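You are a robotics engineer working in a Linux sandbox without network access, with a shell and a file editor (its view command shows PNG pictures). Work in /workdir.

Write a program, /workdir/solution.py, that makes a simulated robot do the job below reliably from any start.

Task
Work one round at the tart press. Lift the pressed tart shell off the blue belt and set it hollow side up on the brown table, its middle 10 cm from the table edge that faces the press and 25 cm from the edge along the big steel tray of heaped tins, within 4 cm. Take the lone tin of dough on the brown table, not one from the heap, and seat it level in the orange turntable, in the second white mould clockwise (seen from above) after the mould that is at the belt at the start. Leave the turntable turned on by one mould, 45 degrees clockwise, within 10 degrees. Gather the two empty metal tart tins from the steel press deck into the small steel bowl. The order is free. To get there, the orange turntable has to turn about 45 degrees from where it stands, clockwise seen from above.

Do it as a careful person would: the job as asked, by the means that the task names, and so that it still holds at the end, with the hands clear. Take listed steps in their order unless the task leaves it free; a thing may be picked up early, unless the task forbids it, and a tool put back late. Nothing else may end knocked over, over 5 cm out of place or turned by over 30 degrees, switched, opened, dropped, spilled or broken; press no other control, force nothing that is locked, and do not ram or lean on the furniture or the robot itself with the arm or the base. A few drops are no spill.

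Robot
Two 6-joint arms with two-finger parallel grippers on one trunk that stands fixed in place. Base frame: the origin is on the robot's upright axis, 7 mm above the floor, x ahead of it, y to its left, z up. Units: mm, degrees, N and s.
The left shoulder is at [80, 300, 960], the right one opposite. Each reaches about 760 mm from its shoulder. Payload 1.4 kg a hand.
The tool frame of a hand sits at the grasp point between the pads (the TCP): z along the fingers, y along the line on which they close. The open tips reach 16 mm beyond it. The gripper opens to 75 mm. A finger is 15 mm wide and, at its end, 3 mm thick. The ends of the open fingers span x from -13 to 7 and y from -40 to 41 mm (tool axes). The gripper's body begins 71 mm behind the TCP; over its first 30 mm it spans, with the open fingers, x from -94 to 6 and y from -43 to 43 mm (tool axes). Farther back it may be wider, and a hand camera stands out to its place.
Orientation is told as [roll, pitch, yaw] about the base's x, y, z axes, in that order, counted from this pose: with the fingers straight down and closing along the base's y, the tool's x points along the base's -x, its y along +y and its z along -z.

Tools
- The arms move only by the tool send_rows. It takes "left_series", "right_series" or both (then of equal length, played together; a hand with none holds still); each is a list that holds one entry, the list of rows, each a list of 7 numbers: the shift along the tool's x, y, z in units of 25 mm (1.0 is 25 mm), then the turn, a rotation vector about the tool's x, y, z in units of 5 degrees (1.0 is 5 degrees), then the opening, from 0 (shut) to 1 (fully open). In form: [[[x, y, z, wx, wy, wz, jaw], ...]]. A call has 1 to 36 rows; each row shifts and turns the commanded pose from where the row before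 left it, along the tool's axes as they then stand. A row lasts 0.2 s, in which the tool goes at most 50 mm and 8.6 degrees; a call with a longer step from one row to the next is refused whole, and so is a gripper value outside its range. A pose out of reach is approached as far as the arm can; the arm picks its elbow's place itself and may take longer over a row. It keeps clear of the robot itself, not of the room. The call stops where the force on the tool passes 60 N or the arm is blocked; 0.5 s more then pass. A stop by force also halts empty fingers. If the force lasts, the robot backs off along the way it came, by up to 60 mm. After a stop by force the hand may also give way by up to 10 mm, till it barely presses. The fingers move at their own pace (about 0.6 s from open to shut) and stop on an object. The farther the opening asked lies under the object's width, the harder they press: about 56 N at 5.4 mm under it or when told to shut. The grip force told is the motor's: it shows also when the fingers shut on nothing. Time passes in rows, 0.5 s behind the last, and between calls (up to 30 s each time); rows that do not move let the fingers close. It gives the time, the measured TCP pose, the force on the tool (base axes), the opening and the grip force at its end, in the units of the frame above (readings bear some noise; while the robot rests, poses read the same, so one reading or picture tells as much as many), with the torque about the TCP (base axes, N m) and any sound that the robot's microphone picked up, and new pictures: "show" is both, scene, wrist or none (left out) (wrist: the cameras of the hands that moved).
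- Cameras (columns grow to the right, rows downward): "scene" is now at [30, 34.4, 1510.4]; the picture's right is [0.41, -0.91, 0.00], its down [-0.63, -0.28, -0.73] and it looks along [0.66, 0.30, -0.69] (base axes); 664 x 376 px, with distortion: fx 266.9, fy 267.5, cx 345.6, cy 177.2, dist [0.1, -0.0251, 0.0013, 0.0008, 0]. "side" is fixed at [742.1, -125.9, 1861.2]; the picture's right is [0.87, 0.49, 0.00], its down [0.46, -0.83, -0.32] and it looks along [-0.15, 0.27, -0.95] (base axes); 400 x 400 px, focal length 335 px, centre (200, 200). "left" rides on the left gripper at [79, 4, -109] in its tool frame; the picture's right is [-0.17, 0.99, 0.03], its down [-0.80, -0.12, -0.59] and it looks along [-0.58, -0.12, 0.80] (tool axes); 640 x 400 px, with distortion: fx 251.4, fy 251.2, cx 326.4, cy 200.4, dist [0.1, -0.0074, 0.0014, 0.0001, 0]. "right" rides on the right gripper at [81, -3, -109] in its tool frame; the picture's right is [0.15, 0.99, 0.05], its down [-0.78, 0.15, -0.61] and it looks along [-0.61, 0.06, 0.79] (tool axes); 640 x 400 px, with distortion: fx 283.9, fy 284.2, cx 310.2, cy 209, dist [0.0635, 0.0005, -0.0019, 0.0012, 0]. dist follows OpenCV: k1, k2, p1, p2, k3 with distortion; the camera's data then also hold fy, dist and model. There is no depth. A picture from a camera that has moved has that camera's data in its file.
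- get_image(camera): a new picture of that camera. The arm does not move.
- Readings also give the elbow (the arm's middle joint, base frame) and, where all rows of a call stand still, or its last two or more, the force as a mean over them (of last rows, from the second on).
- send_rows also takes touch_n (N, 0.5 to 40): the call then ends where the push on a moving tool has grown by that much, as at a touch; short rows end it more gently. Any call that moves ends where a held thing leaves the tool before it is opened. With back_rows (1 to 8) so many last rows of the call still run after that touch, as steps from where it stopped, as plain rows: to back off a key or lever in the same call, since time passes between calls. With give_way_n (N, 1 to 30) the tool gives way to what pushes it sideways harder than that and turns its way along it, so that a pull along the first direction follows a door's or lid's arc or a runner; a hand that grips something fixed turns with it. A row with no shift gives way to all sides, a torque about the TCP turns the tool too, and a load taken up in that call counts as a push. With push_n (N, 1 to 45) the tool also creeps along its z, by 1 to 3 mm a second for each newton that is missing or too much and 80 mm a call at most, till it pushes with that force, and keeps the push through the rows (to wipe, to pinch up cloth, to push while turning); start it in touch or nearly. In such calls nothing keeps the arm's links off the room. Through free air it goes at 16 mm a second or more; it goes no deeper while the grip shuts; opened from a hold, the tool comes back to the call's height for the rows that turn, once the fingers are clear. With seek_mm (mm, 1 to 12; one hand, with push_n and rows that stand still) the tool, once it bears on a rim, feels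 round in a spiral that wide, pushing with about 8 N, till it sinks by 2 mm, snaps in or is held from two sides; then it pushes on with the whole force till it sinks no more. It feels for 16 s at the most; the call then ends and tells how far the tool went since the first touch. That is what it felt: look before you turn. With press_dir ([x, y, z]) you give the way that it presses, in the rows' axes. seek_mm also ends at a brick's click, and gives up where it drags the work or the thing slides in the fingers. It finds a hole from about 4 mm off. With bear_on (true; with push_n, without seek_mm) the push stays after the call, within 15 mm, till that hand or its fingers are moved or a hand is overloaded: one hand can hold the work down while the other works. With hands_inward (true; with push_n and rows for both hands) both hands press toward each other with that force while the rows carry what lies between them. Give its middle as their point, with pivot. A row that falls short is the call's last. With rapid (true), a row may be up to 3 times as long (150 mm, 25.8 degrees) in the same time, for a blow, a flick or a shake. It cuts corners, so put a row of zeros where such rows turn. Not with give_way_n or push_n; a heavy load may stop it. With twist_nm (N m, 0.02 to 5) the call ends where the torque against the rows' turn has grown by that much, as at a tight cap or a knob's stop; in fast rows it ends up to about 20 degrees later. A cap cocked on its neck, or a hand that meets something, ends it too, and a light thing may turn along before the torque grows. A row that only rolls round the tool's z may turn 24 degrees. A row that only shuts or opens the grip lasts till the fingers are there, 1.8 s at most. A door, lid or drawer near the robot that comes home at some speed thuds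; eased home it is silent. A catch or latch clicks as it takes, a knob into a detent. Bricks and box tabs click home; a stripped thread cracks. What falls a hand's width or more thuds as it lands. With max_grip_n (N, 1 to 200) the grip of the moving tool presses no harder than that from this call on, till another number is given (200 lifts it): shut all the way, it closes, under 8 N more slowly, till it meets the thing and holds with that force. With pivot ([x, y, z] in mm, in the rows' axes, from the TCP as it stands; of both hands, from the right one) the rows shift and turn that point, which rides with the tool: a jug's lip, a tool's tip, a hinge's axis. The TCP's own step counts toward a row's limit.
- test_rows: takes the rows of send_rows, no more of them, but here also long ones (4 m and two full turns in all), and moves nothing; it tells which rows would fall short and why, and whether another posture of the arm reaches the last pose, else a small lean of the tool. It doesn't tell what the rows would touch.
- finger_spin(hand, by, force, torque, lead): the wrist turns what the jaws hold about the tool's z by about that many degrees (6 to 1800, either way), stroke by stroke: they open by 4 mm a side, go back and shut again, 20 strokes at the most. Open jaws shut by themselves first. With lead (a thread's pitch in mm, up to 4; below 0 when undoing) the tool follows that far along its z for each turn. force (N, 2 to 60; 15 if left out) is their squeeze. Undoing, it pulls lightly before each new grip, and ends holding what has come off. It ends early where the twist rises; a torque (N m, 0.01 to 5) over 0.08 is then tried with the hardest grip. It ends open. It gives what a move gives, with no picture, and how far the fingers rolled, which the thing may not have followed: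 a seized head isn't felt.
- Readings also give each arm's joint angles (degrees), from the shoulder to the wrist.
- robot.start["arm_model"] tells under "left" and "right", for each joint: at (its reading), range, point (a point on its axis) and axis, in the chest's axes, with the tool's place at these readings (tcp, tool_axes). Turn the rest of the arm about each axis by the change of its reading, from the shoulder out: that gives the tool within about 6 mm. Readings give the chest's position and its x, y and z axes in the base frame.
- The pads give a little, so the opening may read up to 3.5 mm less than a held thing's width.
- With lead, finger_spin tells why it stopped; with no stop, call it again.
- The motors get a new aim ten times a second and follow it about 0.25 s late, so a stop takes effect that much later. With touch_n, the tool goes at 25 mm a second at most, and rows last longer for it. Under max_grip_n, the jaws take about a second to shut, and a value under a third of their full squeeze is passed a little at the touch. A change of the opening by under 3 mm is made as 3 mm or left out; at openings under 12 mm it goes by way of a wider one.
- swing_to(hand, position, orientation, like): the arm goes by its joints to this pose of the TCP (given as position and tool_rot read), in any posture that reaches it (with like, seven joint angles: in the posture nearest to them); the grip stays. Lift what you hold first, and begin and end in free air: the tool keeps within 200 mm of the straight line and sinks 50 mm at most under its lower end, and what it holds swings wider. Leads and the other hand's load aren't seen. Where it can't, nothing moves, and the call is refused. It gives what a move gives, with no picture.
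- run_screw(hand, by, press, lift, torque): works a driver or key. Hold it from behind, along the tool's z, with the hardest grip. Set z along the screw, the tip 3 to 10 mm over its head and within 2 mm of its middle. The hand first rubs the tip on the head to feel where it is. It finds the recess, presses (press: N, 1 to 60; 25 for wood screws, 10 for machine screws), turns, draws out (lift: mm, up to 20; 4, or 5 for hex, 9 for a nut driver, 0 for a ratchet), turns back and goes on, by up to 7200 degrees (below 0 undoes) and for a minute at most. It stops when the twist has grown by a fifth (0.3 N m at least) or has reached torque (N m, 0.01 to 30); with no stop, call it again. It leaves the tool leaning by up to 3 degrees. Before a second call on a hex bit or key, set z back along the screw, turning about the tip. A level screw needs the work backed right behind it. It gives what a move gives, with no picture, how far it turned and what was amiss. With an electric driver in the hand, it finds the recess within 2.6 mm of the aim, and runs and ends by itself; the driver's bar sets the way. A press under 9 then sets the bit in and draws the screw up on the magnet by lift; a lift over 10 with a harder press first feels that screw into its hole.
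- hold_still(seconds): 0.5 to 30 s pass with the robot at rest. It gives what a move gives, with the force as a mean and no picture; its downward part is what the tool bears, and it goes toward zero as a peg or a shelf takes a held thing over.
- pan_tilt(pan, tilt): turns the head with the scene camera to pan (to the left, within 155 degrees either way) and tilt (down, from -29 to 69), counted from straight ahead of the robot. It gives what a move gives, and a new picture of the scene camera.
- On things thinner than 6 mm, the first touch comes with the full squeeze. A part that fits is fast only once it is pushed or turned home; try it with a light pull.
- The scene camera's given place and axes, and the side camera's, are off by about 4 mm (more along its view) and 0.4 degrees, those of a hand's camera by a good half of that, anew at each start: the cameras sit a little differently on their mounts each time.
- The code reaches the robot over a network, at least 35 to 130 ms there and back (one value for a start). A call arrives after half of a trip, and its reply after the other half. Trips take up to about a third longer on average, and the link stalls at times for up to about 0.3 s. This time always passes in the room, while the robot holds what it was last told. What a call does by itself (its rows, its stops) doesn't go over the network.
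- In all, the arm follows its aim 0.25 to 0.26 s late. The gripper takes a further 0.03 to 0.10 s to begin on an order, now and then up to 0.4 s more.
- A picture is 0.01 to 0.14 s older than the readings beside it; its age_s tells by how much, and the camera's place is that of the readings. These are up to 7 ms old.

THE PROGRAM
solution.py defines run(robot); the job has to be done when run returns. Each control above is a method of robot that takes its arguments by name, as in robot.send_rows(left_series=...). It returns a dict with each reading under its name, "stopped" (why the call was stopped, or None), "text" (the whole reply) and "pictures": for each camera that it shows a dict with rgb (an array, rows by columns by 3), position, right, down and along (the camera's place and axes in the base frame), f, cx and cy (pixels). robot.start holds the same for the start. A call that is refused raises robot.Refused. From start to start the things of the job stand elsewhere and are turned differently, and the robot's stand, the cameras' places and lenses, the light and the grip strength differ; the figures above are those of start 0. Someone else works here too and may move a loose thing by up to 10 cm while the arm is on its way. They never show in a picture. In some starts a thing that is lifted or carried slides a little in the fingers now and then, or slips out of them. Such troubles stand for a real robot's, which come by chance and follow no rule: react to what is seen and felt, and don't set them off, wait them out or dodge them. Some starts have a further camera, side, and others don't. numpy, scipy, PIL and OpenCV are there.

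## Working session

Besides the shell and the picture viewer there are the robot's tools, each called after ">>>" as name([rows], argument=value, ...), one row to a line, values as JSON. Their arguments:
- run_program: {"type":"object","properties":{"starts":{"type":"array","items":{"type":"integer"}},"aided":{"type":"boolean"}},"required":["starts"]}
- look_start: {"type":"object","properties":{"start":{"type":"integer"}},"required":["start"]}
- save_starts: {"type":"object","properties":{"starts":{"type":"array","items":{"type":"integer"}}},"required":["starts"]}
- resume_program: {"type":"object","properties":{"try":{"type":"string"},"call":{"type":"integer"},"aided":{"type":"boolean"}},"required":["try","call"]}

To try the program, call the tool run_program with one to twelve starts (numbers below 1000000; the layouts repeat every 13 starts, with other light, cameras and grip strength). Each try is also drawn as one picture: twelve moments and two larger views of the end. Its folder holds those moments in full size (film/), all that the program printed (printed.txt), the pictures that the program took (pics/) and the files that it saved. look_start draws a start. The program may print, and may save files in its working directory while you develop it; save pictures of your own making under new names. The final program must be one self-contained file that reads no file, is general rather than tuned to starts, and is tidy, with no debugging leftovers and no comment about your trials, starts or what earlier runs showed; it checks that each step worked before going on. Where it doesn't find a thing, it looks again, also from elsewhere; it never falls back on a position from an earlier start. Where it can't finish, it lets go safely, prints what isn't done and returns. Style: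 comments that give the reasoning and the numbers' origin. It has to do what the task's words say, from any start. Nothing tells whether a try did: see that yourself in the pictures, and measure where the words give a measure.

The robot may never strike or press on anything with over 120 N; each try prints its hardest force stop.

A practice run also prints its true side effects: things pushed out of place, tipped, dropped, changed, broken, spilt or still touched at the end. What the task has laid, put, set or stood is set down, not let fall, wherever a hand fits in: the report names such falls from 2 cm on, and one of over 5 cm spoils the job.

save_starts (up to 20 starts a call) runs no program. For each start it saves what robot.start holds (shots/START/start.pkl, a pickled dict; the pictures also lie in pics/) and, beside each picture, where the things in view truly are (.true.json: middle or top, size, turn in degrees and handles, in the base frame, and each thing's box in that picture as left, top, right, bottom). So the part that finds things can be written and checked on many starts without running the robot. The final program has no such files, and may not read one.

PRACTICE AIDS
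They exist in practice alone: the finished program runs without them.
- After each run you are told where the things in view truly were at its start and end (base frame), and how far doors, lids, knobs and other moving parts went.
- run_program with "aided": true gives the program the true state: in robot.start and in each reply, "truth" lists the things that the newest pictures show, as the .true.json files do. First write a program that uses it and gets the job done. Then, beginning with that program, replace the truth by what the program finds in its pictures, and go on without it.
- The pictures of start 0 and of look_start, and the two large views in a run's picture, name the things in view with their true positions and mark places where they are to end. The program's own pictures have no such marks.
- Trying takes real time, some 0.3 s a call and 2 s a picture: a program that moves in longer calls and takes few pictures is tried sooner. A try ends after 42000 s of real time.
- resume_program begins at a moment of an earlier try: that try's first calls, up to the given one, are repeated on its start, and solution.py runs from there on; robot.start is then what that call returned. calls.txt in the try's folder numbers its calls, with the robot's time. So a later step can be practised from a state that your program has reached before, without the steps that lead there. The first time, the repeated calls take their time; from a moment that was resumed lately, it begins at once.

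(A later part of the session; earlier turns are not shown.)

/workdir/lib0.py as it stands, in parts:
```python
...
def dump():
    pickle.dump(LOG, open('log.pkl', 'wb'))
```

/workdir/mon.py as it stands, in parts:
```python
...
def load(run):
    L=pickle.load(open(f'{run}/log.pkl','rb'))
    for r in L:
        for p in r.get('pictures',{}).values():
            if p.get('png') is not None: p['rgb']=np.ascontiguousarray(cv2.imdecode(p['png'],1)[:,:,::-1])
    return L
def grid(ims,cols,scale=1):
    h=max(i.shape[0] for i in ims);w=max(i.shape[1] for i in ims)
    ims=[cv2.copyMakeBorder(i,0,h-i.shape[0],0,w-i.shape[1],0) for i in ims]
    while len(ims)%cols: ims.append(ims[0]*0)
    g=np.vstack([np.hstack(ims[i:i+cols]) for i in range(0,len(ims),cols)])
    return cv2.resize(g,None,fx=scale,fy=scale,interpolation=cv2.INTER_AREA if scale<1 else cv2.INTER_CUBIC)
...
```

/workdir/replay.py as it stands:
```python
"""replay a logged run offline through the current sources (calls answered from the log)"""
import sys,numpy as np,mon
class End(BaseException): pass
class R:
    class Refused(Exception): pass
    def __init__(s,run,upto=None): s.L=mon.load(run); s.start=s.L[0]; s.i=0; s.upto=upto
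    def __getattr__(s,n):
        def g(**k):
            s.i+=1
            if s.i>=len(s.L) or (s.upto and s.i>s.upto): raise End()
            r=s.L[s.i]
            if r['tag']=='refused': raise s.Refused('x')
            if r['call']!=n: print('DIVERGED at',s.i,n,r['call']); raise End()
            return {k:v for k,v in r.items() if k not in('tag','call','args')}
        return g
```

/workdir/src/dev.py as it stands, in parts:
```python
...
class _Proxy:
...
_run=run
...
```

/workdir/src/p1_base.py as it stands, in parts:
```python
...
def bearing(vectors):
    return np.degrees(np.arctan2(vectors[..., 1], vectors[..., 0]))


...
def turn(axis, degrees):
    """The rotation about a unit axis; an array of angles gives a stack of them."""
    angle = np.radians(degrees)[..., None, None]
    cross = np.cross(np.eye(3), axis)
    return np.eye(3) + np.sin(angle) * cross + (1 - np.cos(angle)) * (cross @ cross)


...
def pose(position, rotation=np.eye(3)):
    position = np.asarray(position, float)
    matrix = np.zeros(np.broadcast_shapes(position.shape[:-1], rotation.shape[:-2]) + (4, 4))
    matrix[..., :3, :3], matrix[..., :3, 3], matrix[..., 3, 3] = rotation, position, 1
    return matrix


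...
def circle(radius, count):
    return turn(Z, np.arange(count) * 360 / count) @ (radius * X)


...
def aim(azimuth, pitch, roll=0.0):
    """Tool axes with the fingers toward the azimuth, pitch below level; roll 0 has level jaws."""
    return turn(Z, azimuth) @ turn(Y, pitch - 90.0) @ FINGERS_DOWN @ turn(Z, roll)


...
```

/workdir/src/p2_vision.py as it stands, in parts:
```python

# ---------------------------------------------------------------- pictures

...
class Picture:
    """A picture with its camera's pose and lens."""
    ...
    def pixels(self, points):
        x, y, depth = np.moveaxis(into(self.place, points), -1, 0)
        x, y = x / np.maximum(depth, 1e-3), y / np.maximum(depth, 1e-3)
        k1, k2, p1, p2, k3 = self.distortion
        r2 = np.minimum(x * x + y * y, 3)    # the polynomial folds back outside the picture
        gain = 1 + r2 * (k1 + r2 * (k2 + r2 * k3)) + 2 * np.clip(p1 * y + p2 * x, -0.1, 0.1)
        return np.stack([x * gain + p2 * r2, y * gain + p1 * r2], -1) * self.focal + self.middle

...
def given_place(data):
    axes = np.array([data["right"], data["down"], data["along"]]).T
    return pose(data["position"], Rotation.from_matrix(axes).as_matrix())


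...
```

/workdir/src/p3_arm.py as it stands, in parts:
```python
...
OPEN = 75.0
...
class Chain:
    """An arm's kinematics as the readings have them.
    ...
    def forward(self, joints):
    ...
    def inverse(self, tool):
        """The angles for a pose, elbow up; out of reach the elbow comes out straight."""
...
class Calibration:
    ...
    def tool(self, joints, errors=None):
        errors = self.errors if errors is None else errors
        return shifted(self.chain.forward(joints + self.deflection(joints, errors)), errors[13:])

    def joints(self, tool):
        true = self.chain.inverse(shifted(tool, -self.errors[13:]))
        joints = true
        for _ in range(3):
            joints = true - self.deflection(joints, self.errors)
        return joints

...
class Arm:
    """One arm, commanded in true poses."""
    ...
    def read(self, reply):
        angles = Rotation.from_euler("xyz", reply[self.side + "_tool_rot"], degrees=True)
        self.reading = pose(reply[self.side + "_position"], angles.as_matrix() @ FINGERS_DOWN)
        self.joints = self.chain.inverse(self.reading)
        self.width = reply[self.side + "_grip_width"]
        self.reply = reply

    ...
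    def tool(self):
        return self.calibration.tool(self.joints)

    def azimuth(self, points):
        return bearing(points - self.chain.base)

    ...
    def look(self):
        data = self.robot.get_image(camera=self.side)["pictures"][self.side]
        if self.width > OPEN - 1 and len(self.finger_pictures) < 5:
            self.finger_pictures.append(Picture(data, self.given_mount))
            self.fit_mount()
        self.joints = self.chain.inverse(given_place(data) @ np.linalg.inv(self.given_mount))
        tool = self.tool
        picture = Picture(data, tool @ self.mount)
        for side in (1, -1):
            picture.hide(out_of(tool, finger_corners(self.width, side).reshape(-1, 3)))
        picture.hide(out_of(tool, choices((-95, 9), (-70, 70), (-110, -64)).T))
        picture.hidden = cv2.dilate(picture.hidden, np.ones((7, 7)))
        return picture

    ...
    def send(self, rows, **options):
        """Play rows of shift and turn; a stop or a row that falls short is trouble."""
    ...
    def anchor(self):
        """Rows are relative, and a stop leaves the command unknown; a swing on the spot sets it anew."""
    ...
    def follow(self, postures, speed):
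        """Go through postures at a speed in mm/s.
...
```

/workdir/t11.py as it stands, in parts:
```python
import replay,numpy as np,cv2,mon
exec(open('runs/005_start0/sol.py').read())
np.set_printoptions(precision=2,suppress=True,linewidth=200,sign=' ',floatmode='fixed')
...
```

```bash
cd /workdir && cat > e4.py <<'EOF'

def run(robot):
    A=Arm(robot,'left'); A.opening=OPEN
    A.follow([A.calibration.joints(pose(A.tool[:3,3]+90*Z,aim(A.azimuth(A.tool[:3,3]),80)))],200); A.anchor()
    rng=np.random.default_rng(0); rec=[]
    for r,pitch,roll in ((420,60,90),(640,45,90)):
        q0=A.chain.inverse(pose(A.chain.base+turn(Z,-15)@(r*X)+10*Z,aim(-15,pitch,roll)))
        A.follow([q0],200); rec.append((0,A.command,A.joints,A.reply['time']))
        sg=np.ones(6)
        for i in range(36):
            sg=np.where(rng.random(6)<.25,-sg,sg); sg=np.where(abs(A.command-q0)>5,-np.sign(A.command-q0),sg)
            d=sg*rng.choice([.15,.3,.6,1.0] if i%6 else [3,5],6)
            A.follow([A.command+d],40); rec.append((1,A.command,A.joints,A.reply['time']))
            for k in range(2):
                A.send(np.zeros((1,6))); rec.append((2+k,A.command,A.joints,A.reply['time']))
    _pickle.dump(rec,open('rec.pkl','wb'))
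EOF
cat src/p1_base.py src/p2_vision.py src/p3_arm.py e4.py src/dev.py > solution.py
```

```text
(no output)
```

>>> run_program(starts=[0,3], aided=true)

```text
start 0: the program ran to its end; ended at 236 s after 220 calls; force stops 0; side effects: none; picture: runs/006_start0/film.png
truly, at the start (base frame, mm): tart shell middle [767.0, 242.0, 859.0], turned -144.0 degrees; brown table top [718.0, -60.0, 793.0], turned -138.0 degrees; tin of dough middle [645.0, 74.0, 801.0], turned -23.0 degrees; front mould top [428.0, 435.0, 851.0], turned -138.0 degrees; orange turntable middle [523.0, 531.0, 834.0], turned to -0.0 degrees (shut 0.0, open 360.0); browned tart tin middle [484.0, 299.0, 800.0], turned 138.0 degrees; small steel bowl middle [590.0, -85.0, 824.0], turned -45.0 degrees; browned tart tin middle [600.0, 309.0, 800.0], turned -139.0 degrees; tin of dough middle [430.0, -332.0, 849.0], turned -56.0 degrees; tin of dough middle [381.0, -267.0, 841.0], turned -106.0 degrees; tin of dough middle [396.0, -274.0, 816.0], turned 4.0 degrees; tin of dough middle [358.0, -328.0, 826.0], turned 87.0 degrees; tin of dough middle [437.0, -345.0, 835.0], turned 85.0 degrees; tin of dough middle [439.0, -317.0, 820.0], turned 151.0 degrees; tin of dough middle [367.0, -318.0, 806.0], turned -145.0 degrees; tin of dough middle [441.0, -320.0, 806.0], turned -128.0 degrees
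truly, at the end (base frame, mm): tart shell middle [767.0, 242.0, 859.0], turned -144.0 degrees; brown table top [718.0, -60.0, 793.0], turned -138.0 degrees; tin of dough middle [645.0, 74.0, 801.0], turned -23.0 degrees; front mould top [428.0, 435.0, 851.0], turned -138.0 degrees; orange turntable middle [523.0, 531.0, 834.0], turned to -0.0 degrees (shut 0.0, open 360.0); browned tart tin middle [484.0, 299.0, 800.0], turned 138.0 degrees; small steel bowl middle [590.0, -85.0, 824.0], turned -45.0 degrees; browned tart tin middle [600.0, 309.0, 800.0], turned -139.0 degrees; tin of dough middle [430.0, -332.0, 849.0], turned -56.0 degrees; tin of dough middle [381.0, -267.0, 841.0], turned -106.0 degrees; tin of dough middle [396.0, -274.0, 816.0], turned 4.0 degrees; tin of dough middle [358.0, -328.0, 826.0], turned 87.0 degrees; tin of dough middle [437.0, -345.0, 835.0], turned 85.0 degrees; tin of dough middle [439.0, -317.0, 820.0], turned 151.0 degrees; tin of dough middle [367.0, -318.0, 806.0], turned -145.0 degrees; tin of dough middle [441.0, -320.0, 806.0], turned -128.0 degrees
truly, parts that move: orange turntable turns from 0 (shut) to 360 (open) degrees: -0 at the start, -0 to -0 on the way, -0 at the end

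start 3: the program ran to its end; ended at 244 s after 220 calls; force stops 0; side effects: none; picture: runs/006_start3/film.png
truly, at the start (base frame, mm): tart shell middle [794.0, 237.0, 867.0], turned -134.0 degrees; brown table top [756.0, -68.0, 802.0], turned -134.0 degrees; tin of dough middle [647.0, 28.0, 809.0], turned 128.0 degrees; front mould top [433.0, 405.0, 859.0], turned -134.0 degrees; orange turntable middle [521.0, 508.0, 843.0], turned to -0.0 degrees (shut 0.0, open 360.0); browned tart tin middle [523.0, 266.0, 809.0], turned -134.0 degrees; small steel bowl middle [612.0, -118.0, 833.0], turned -15.0 degrees; browned tart tin middle [623.0, 279.0, 809.0], turned -59.0 degrees; tin of dough middle [434.0, -298.0, 850.0], turned -102.0 degrees; tin of dough middle [378.0, -322.0, 836.0], turned 52.0 degrees; tin of dough middle [405.0, -269.0, 830.0], turned -53.0 degrees; tin of dough middle [375.0, -289.0, 815.0], turned -172.0 degrees; tin of dough middle [449.0, -304.0, 825.0], turned 8.0 degrees; tin of dough middle [415.0, -360.0, 834.0], turned 91.0 degrees; tin of dough middle [424.0, -350.0, 815.0], turned -141.0 degrees; tin of dough middle [390.0, -222.0, 837.0], turned 177.0 degrees
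truly, at the end (base frame, mm): tart shell middle [794.0, 237.0, 867.0], turned -134.0 degrees; brown table top [756.0, -68.0, 802.0], turned -134.0 degrees; tin of dough middle [647.0, 28.0, 809.0], turned 128.0 degrees; front mould top [433.0, 405.0, 859.0], turned -134.0 degrees; orange turntable middle [521.0, 508.0, 843.0], turned to -0.0 degrees (shut 0.0, open 360.0); browned tart tin middle [523.0, 266.0, 809.0], turned -134.0 degrees; small steel bowl middle [612.0, -118.0, 833.0], turned -15.0 degrees; browned tart tin middle [623.0, 279.0, 809.0], turned -59.0 degrees; tin of dough middle [434.0, -298.0, 850.0], turned -102.0 degrees; tin of dough middle [378.0, -322.0, 836.0], turned 52.0 degrees; tin of dough middle [405.0, -269.0, 830.0], turned -53.0 degrees; tin of dough middle [375.0, -289.0, 815.0], turned -172.0 degrees; tin of dough middle [449.0, -304.0, 825.0], turned 8.0 degrees; tin of dough middle [415.0, -360.0, 834.0], turned 91.0 degrees; tin of dough middle [424.0, -350.0, 815.0], turned -141.0 degrees; tin of dough middle [390.0, -222.0, 837.0], turned 177.0 degrees
truly, parts that move: orange turntable turns from 0 (shut) to 360 (open) degrees: -0 at the start, -0 to -0 on the way, -0 at the end
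```

```bash
cd /workdir && cat > t12.py <<'EOF'
import pickle,numpy as np,cv2
np.set_printoptions(precision=2,suppress=True,linewidth=200,sign=' ',floatmode='fixed')
try:
    import matplotlib; matplotlib.use('Agg'); import matplotlib.pyplot as plt
except Exception as e: plt=None; print('no mpl')
ims=[]
for st in (0,3):
    rec=pickle.load(open(f'runs/006_start{st}/rec.pkl','rb'))
    for h in range(2):
        R=rec[h*109:(h+1)*109]; C=np.array([r[1] for r in R]); Q=np.array([r[2] for r in R])
        dc=C[1::3]-C[0:-1:3]; lag1=(C-Q)[1::3]; lag3=(C-Q)[3::3]; pre=C[1::3]-Q[0:-1:3]
        print(st,h,'creep1',np.abs(Q[2::3]-Q[1::3]).mean(0),'creep2',np.abs(Q[3::3]-Q[2::3]).mean(0))
        row=[]
        for j in range(6):
            im=np.full((220,250,3),255,np.uint8); cv2.line(im,(0,110),(250,110),(180,)*3); cv2.line(im,(125,0),(125,220),(180,)*3); cv2.line(im,(125-55,220),(125+55,0),(220,)*3);cv2.rectangle(im,(0,0),(249,219),(0,0,0))
            for a,b,c in zip(pre[:,j],lag1[:,j],lag3[:,j]):
                x=int(125+np.clip(a,-3,3)*40); cv2.circle(im,(x,int(110-b*80)),2,(0,0,255),-1); cv2.circle(im,(x,int(110-c*80)),2,(255,0,0),-1)
            row.append(im)
        ims.append(np.hstack(row))
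cv2.imwrite('tmp/a.png',np.vstack(ims))
EOF
python3 t12.py
```

```text
no mpl
0 0 creep1 [ 0.01  0.01  0.01  0.02  0.01  0.01] creep2 [ 0.00  0.00  0.00  0.00  0.00  0.00]
0 1 creep1 [ 0.01  0.01  0.04  0.03  0.02  0.01] creep2 [ 0.00  0.00  0.00  0.00  0.00  0.00]
3 0 creep1 [ 0.01  0.01  0.01  0.01  0.02  0.01] creep2 [ 0.00  0.00  0.00  0.00  0.00  0.00]
3 1 creep1 [ 0.01  0.02  0.06  0.05  0.02  0.02] creep2 [ 0.00  0.00  0.00  0.00  0.00  0.00]
```

View /workdir/tmp/a.png

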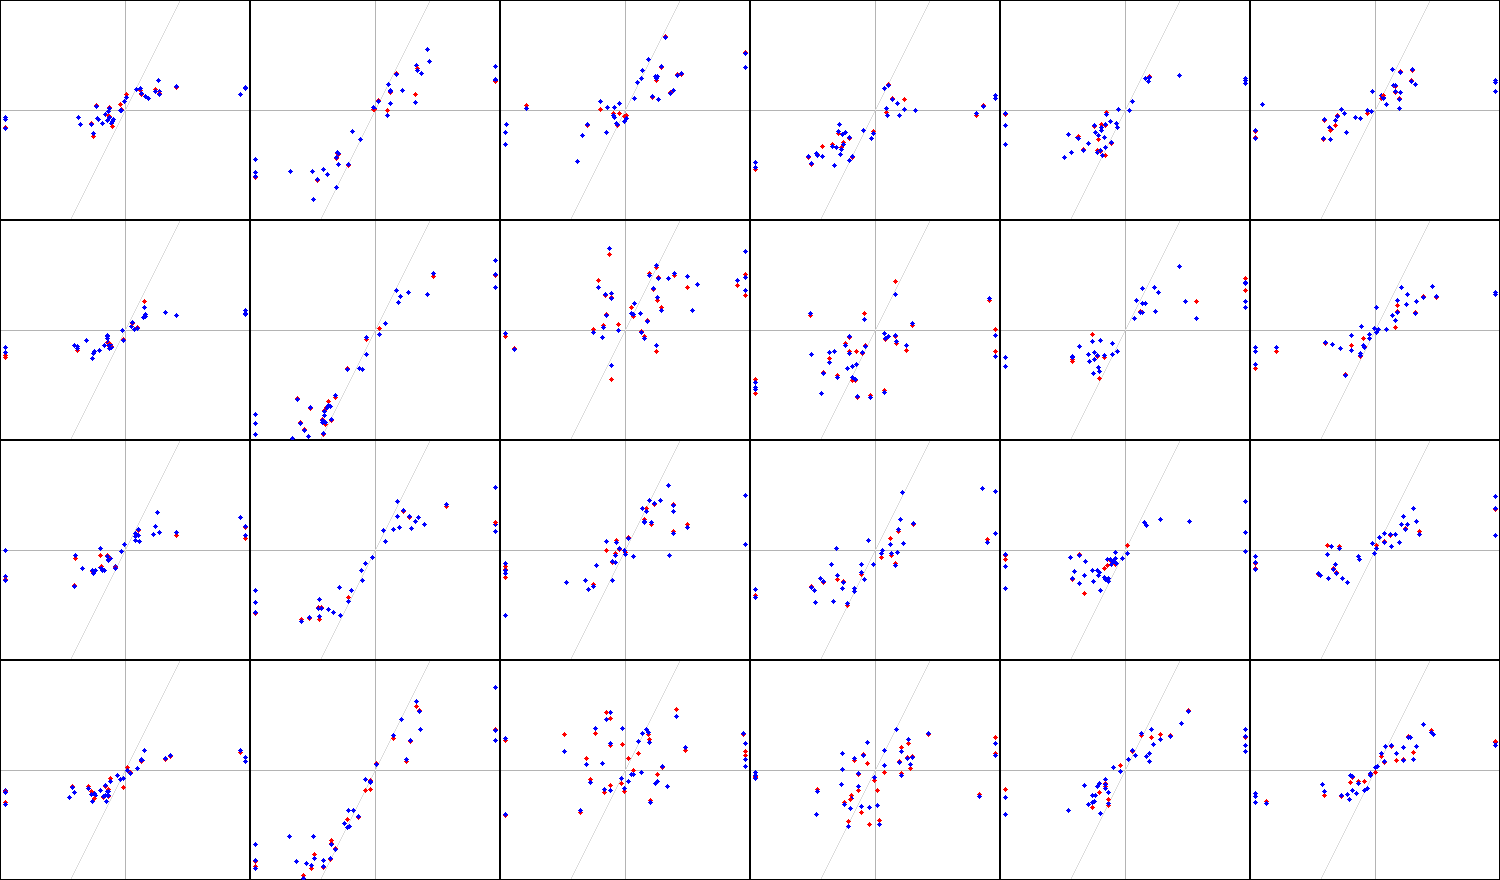

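```bash
cd /workdir && cat > t13.py <<'EOF'
import pickle,numpy as np,cv2,mon
exec(''.join(open(f).read() for f in ['src/p1_base.py','src/p2_vision.py','src/p3_arm.py']))
np.set_printoptions(precision=2,suppress=True,linewidth=200,sign=' ',floatmode='fixed')
ims=[]
for st in (0,3):
    rec=pickle.load(open(f'runs/006_start{st}/rec.pkl','rb')); L=mon.load(f'runs/006_start{st}')
    ch=Chain(L[0]['arm_model']['left'],np.array(L[0]['chest position']))
    J=np.array([r['left_joint angles'] for r in L[3:]])[:,[0,1,3,4,5,6]]
    Q=np.array([r[2] for r in rec]); C=np.array([r[1] for r in rec])
    sg=np.sign([np.corrcoef(J[:,j],Q[:,j])[0,1] for j in range(6)]); off=(Q-sg*J).mean(0); print(sg,off)
    if st==0: print(L[0]['arm_model']['left']['at'], L[5]['left_position'],L[5]['left_tool_rot'],L[5]['left_joint angles'])
    Qj=sg*J+np.round(off/90)*90
    for h in range(2):
        s=slice(h*109,(h+1)*109); print(' diff std',(Q-Qj)[s].std(0),'mean',(Q-Qj)[s].mean(0), 'pos',(ch.forward(Q[s])-ch.forward(Qj[s]))[:,:3,3].std(0))
        c,q=C[s],Qj[s]; lag1=(c-q)[1::3]; pre=c[1::3]-q[0:-1:3]
        row=[]
        for j in range(6):
            im=np.full((220,250,3),255,np.uint8); cv2.line(im,(0,110),(250,110),(180,)*3); cv2.line(im,(125,0),(125,220),(180,)*3); cv2.line(im,(125-55,220),(125+55,0),(220,)*3);cv2.rectangle(im,(0,0),(249,219),(0,0,0))
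            for a,b in zip(pre[:,j],lag1[:,j]):
                x=int(125+np.clip(a,-3,3)*40); cv2.circle(im,(x,int(110-b*80)),2,(0,0,255),-1)
            row.append(im)
        ims.append(np.hstack(row))
        print('  rest change',np.abs(q[2::3]-q[1::3]).mean(0))
cv2.imwrite('tmp/a.png',np.vstack(ims))
EOF
python3 t13.py
```

```text
[-1.00  1.00  1.00  1.00  1.00 -1.00] [  0.00   0.01 -13.78  13.77 -90.00   0.00]
[0.41, 26.6, 0.0, 93.21, 59.7, 90.5, -0.23] [511.8, 226.8, 982.6] [34.7, 5.9, -101.5] [17.7, 12.0, 0.0, 101.6, 32.1, 98.3, -88.3]
 diff std [ 0.03  0.04  0.06  0.06  0.05  0.05] mean [  0.01   0.01 -13.78  13.77   0.00  -0.00] pos [ 2.51  1.40  0.68]
  rest change [ 0.01  0.01  0.00  0.01  0.00  0.01]
 diff std [ 0.03  0.06  0.10  0.07  0.04  0.04] mean [  0.00   0.01 -13.79  13.76  -0.00   0.01] pos [ 3.95  1.78  0.67]
  rest change [ 0.01  0.01  0.01  0.00  0.01  0.00]
[-1.00  1.00  1.00  1.00  1.00 -1.00] [ -0.01  -0.01 -13.77  13.79 -89.99  -0.02]
 diff std [ 0.04  0.05  0.05  0.06  0.05  0.04] mean [ -0.02  -0.00 -13.78  13.80   0.03  -0.02] pos [ 2.48  1.50  0.85]
  rest change [ 0.01  0.01  0.01  0.01  0.01  0.01]
 diff std [ 0.03  0.05  0.10  0.08  0.04  0.05] mean [ -0.00  -0.01 -13.76  13.78   0.00  -0.01] pos [ 3.88  1.72  0.60]
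  rest change [ 0.01  0.02  0.01  0.01  0.00  0.00]
```

View /workdir/tmp/a.png

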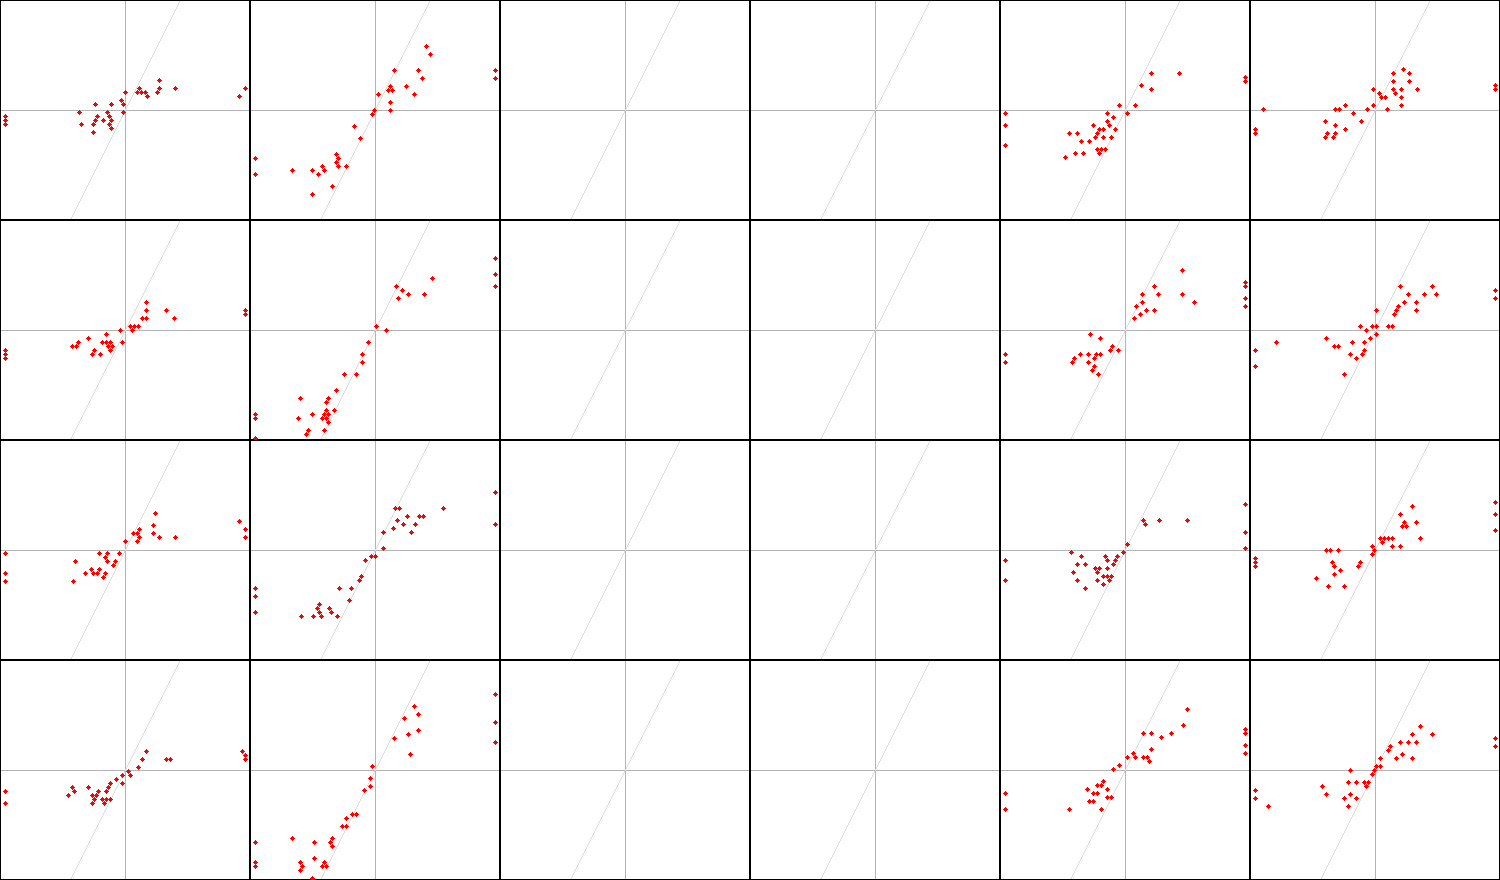

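```bash
cd /workdir
cat > t14.py <<'EOF'
import replay,numpy as np,cv2,mon,pickle
exec(open('runs/005_start0/sol.py').read())
rr=replay.R('runs/005_start0'); keep={}
oi=Arm.__init__
def ini(s,*a): oi(s,*a); keep['A']=s
Arm.__init__=ini
try: _run(_Proxy(rr))
except BaseException as e: print(repr(e))
A=keep['A']; L=rr.L
th=L[0]['truth']; g=lambda n:[np.array(t.get('centre',t.get('top'))) for t in th if t['name']==n]
T=g('orange turntable')[0]; tb=g('brown table')[0]; room=pose([T[0],T[1],tb[2]],turn(Z,bearing(tb-T)+23.95))
P={}
for i,r in enumerate(L):
    if i and r['call']=='get_image':
        d=r['pictures']['left']; q=A.chain.inverse(given_place(d)@np.linalg.inv(A.given_mount)); P[i]=np.linalg.inv(room)@A.calibration.tool(q)@A.mount
pickle.dump(P,open('tmp/p5.pkl','wb'))
ims=[]
for z in (20,57):
  for i in (14,123,132,145):
    d=L[i]['pictures']['left']; pic=Picture(d,P[i])
    u,v=np.meshgrid(np.arange(170,570,.55),np.arange(40,-130,-.55)); pts=np.stack([u,v,0*u+z],-1); px=pic.pixels(pts).astype(np.float32)
    im=cv2.remap(d['rgb'][:,:,::-1],px[...,0],px[...,1],cv2.INTER_CUBIC); im=np.clip(im*1.5,0,255).astype(np.uint8)
    for U in range(200,570,50): cv2.line(im,(int((U-170)/.55),0),(int((U-170)/.55),8),(0,255,0)); cv2.putText(im,str(U),(int((U-170)/.55)-12,20),0,.4,(0,255,0))
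    for V in range(-120,40,20): cv2.line(im,(0,int((40-V)/.55)),(8,int((40-V)/.55)),(0,255,0)); cv2.putText(im,str(V),(10,int((40-V)/.55)+4),0,.4,(0,255,0))
    cv2.putText(im,f'{i} z{z} eye {P[i][:3,3].round()}',(300,300),0,.5,(0,255,255)); ims.append(im)
cv2.imwrite('tmp/a.png',mon.grid([ims[k] for k in (0,4,1,5,2,6,3,7)],2))
EOF
python3 t14.py
```

```text
(no output)
```

View /workdir/tmp/a.png

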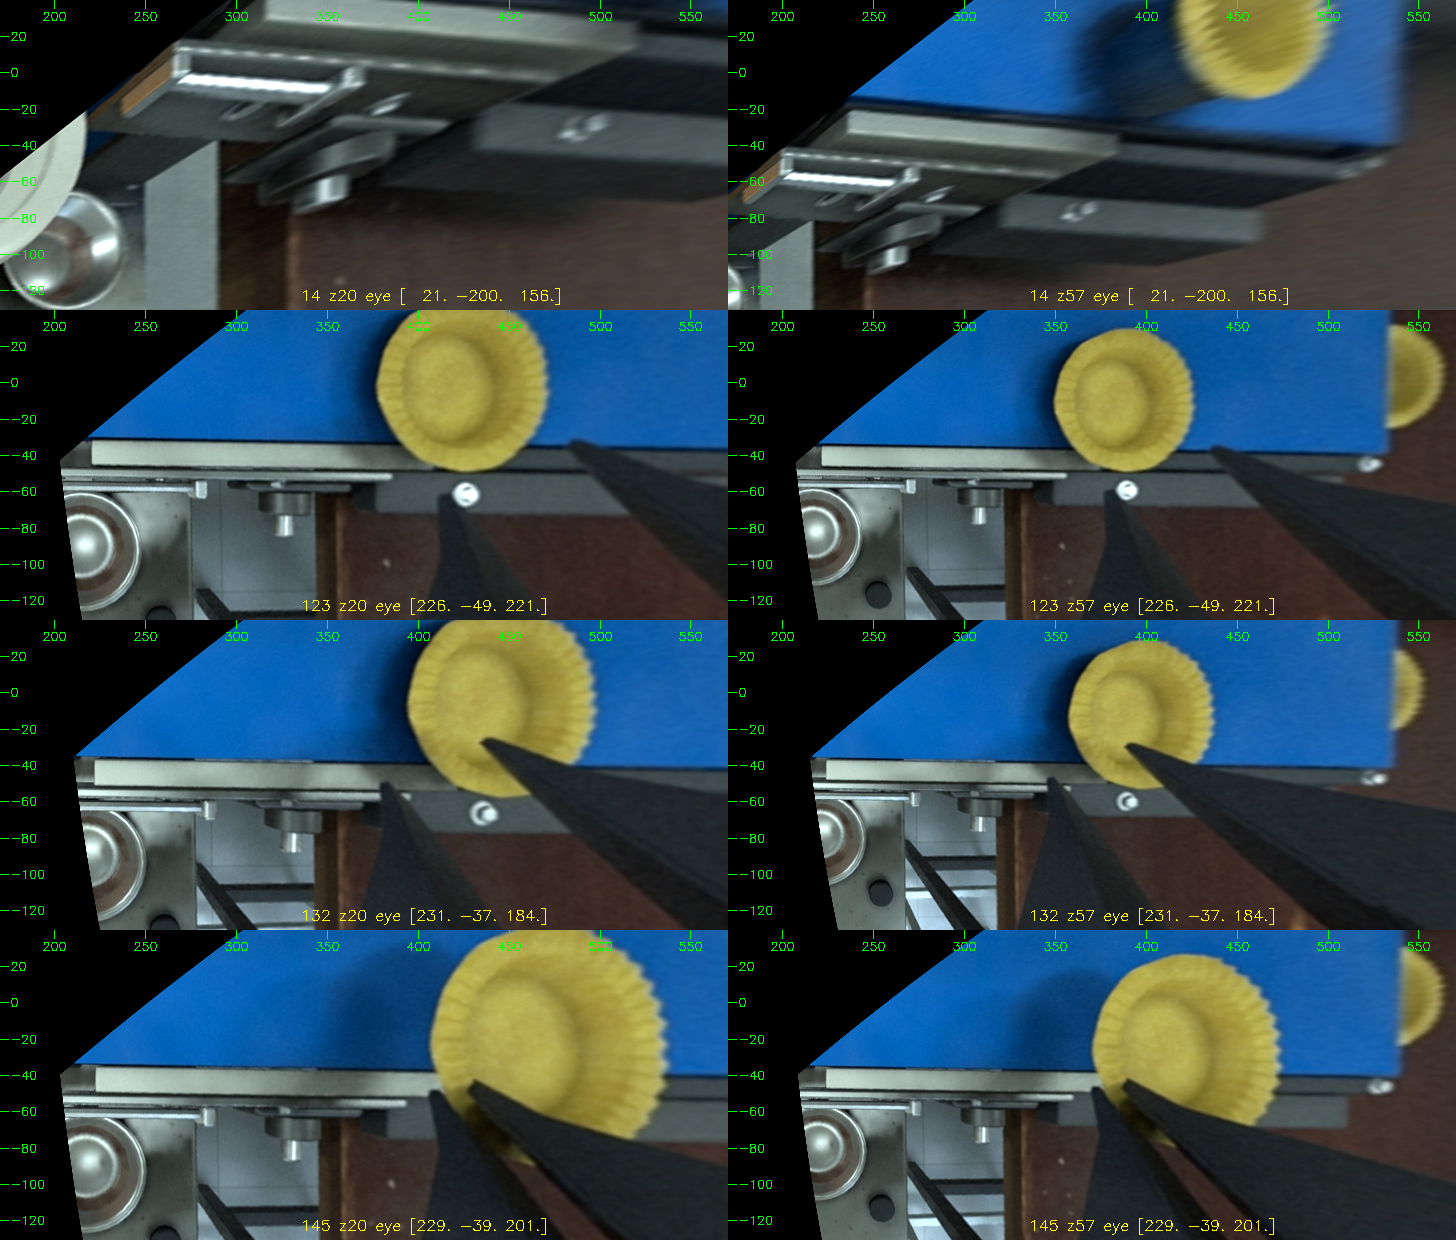

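```bash
cd /workdir
cat t9.py | head -40; python3 - <<'EOF'
import mon
L=mon.load('runs/003_start8')
print([(i,r['tag'],list(r.get('pictures',{}))) for i,r in enumerate(L) if r.get('pictures')])
EOF
```

```text
from vis1 import *; from mon import *
cams=[getcam(pickle.load(open(f'shots/{k}/start.pkl','rb')),c) for k in (0,1,2,3,4,5,6,7,8,9,10,14,15,16,18,19) for c in ('left','right')]
def outline(m):
    a0,a1,a2,zb,z0,z1,z2=m
    P=np.array([[6,a2,-42],[6,a1,zb],[6,a0,11],[0,0,z0],[-14,0,z1],[-26,0,z2]])+[0,37.5,0]
    pts=[];tan=[]
    for s in (1,-1):
        for i in (0,1,3,4):
            a,b=P[i]*[1,s,1],P[i+1]*[1,s,1]
            for t in np.linspace(.08,.92,8): pts.append(a+(b-a)*t); tan.append(unit(b-a)*s)
    return np.array(pts),np.array(tan)
m=np.array([2.5,8,21,-16,16,15,-10.]); off=np.zeros((len(cams),3))
def proj(cam,P,o): return cam.px(P,cam.mp+o,cam.mR)
def norms(cam,P,T,o):
    t=proj(cam,P+T,o)-proj(cam,P,o); n=np.c_[-t[:,1],t[:,0]]; return n/np.linalg.norm(n,axis=1)[:,None]
for it in range(5):
    P,T=outline(m); E=[]
    for i,cam in enumerate(cams):
        g=cam.ch['grey']; n=norms(cam,P,T,off[i])
        if it<2:
            G=np.mgrid[-6:6.1:.5,-6:6.1:.5].reshape(2,-1).T@cam.mR.T[:2]
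            uv=cam.px(P[None]-G[:,None],cam.mp,cam.mR); sc=np.clip(samp(g,uv+1.5*n)-samp(g,uv-1.5*n),-.3,.3).mean(1); off[i]=G[sc.argmax()]
        uv=proj(cam,P,off[i]); t=np.arange(-3,3.1,.25); Q=uv[:,None]+n[:,None]*t[:,None]
        v=samp(g,Q+.7*n[:,None])-samp(g,Q-.7*n[:,None]); v=v*np.exp(samp(g,Q)-samp(g,uv-3*n)[:,None]); j=v.argmax(1); E.append((Q[np.arange(len(j)),j],n,v.max(1)>.06))
    def res(z):
        P,_=outline(z[:7]); o=z[7:].reshape(-1,3)
        return np.concatenate([np.sum((proj(c,P,o[i])-E[i][0])*E[i][1],1)*E[i][2]/.5 for i,c in enumerate(cams)]+[o.ravel()/2.5,o.mean(0)*5])
    s=least_squares(res,np.r_[m,off.ravel()],loss='soft_l1',max_nfev=10); m=s.x[:7]; off=s.x[7:].reshape(-1,3)
    print(m,np.median(abs(s.fun))*.5,np.mean([e[2].mean() for e in E]),off.mean(0),off.std(0))
print(off[[0,1,4,5,16,17]])
[(0, 'start', ['scene', 'right', 'left', 'side']), (6, 'park', ['left']), (7, 'head1', ['scene']), (10, 'm1', ['left']), (11, 'm2', ['left']), (12, 'm3', ['left']), (13, 'm4', ['left']), (14, 'm5', ['left']), (15, 't1', ['left']), (16, 't2', ['left']), (17, 't3', ['left']), (18, 't4', ['left']), (19, 't5', ['left']), (20, 'd1', ['left']), (21, 'd2', ['left']), (22, 'd3', ['left']), (24, 's1', ['left']), (25, 's2', ['left']), (26, 's3', ['left']), (28, 'b1', ['left']), (29, 'b2', ['left']), (31, 'r1', ['right']), (32, 'r2', ['right']), (33, 'r3', ['right']), (34, 'r4', ['right']), (35, 'r5', ['right']), (36, 'r6', ['right'])]
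```

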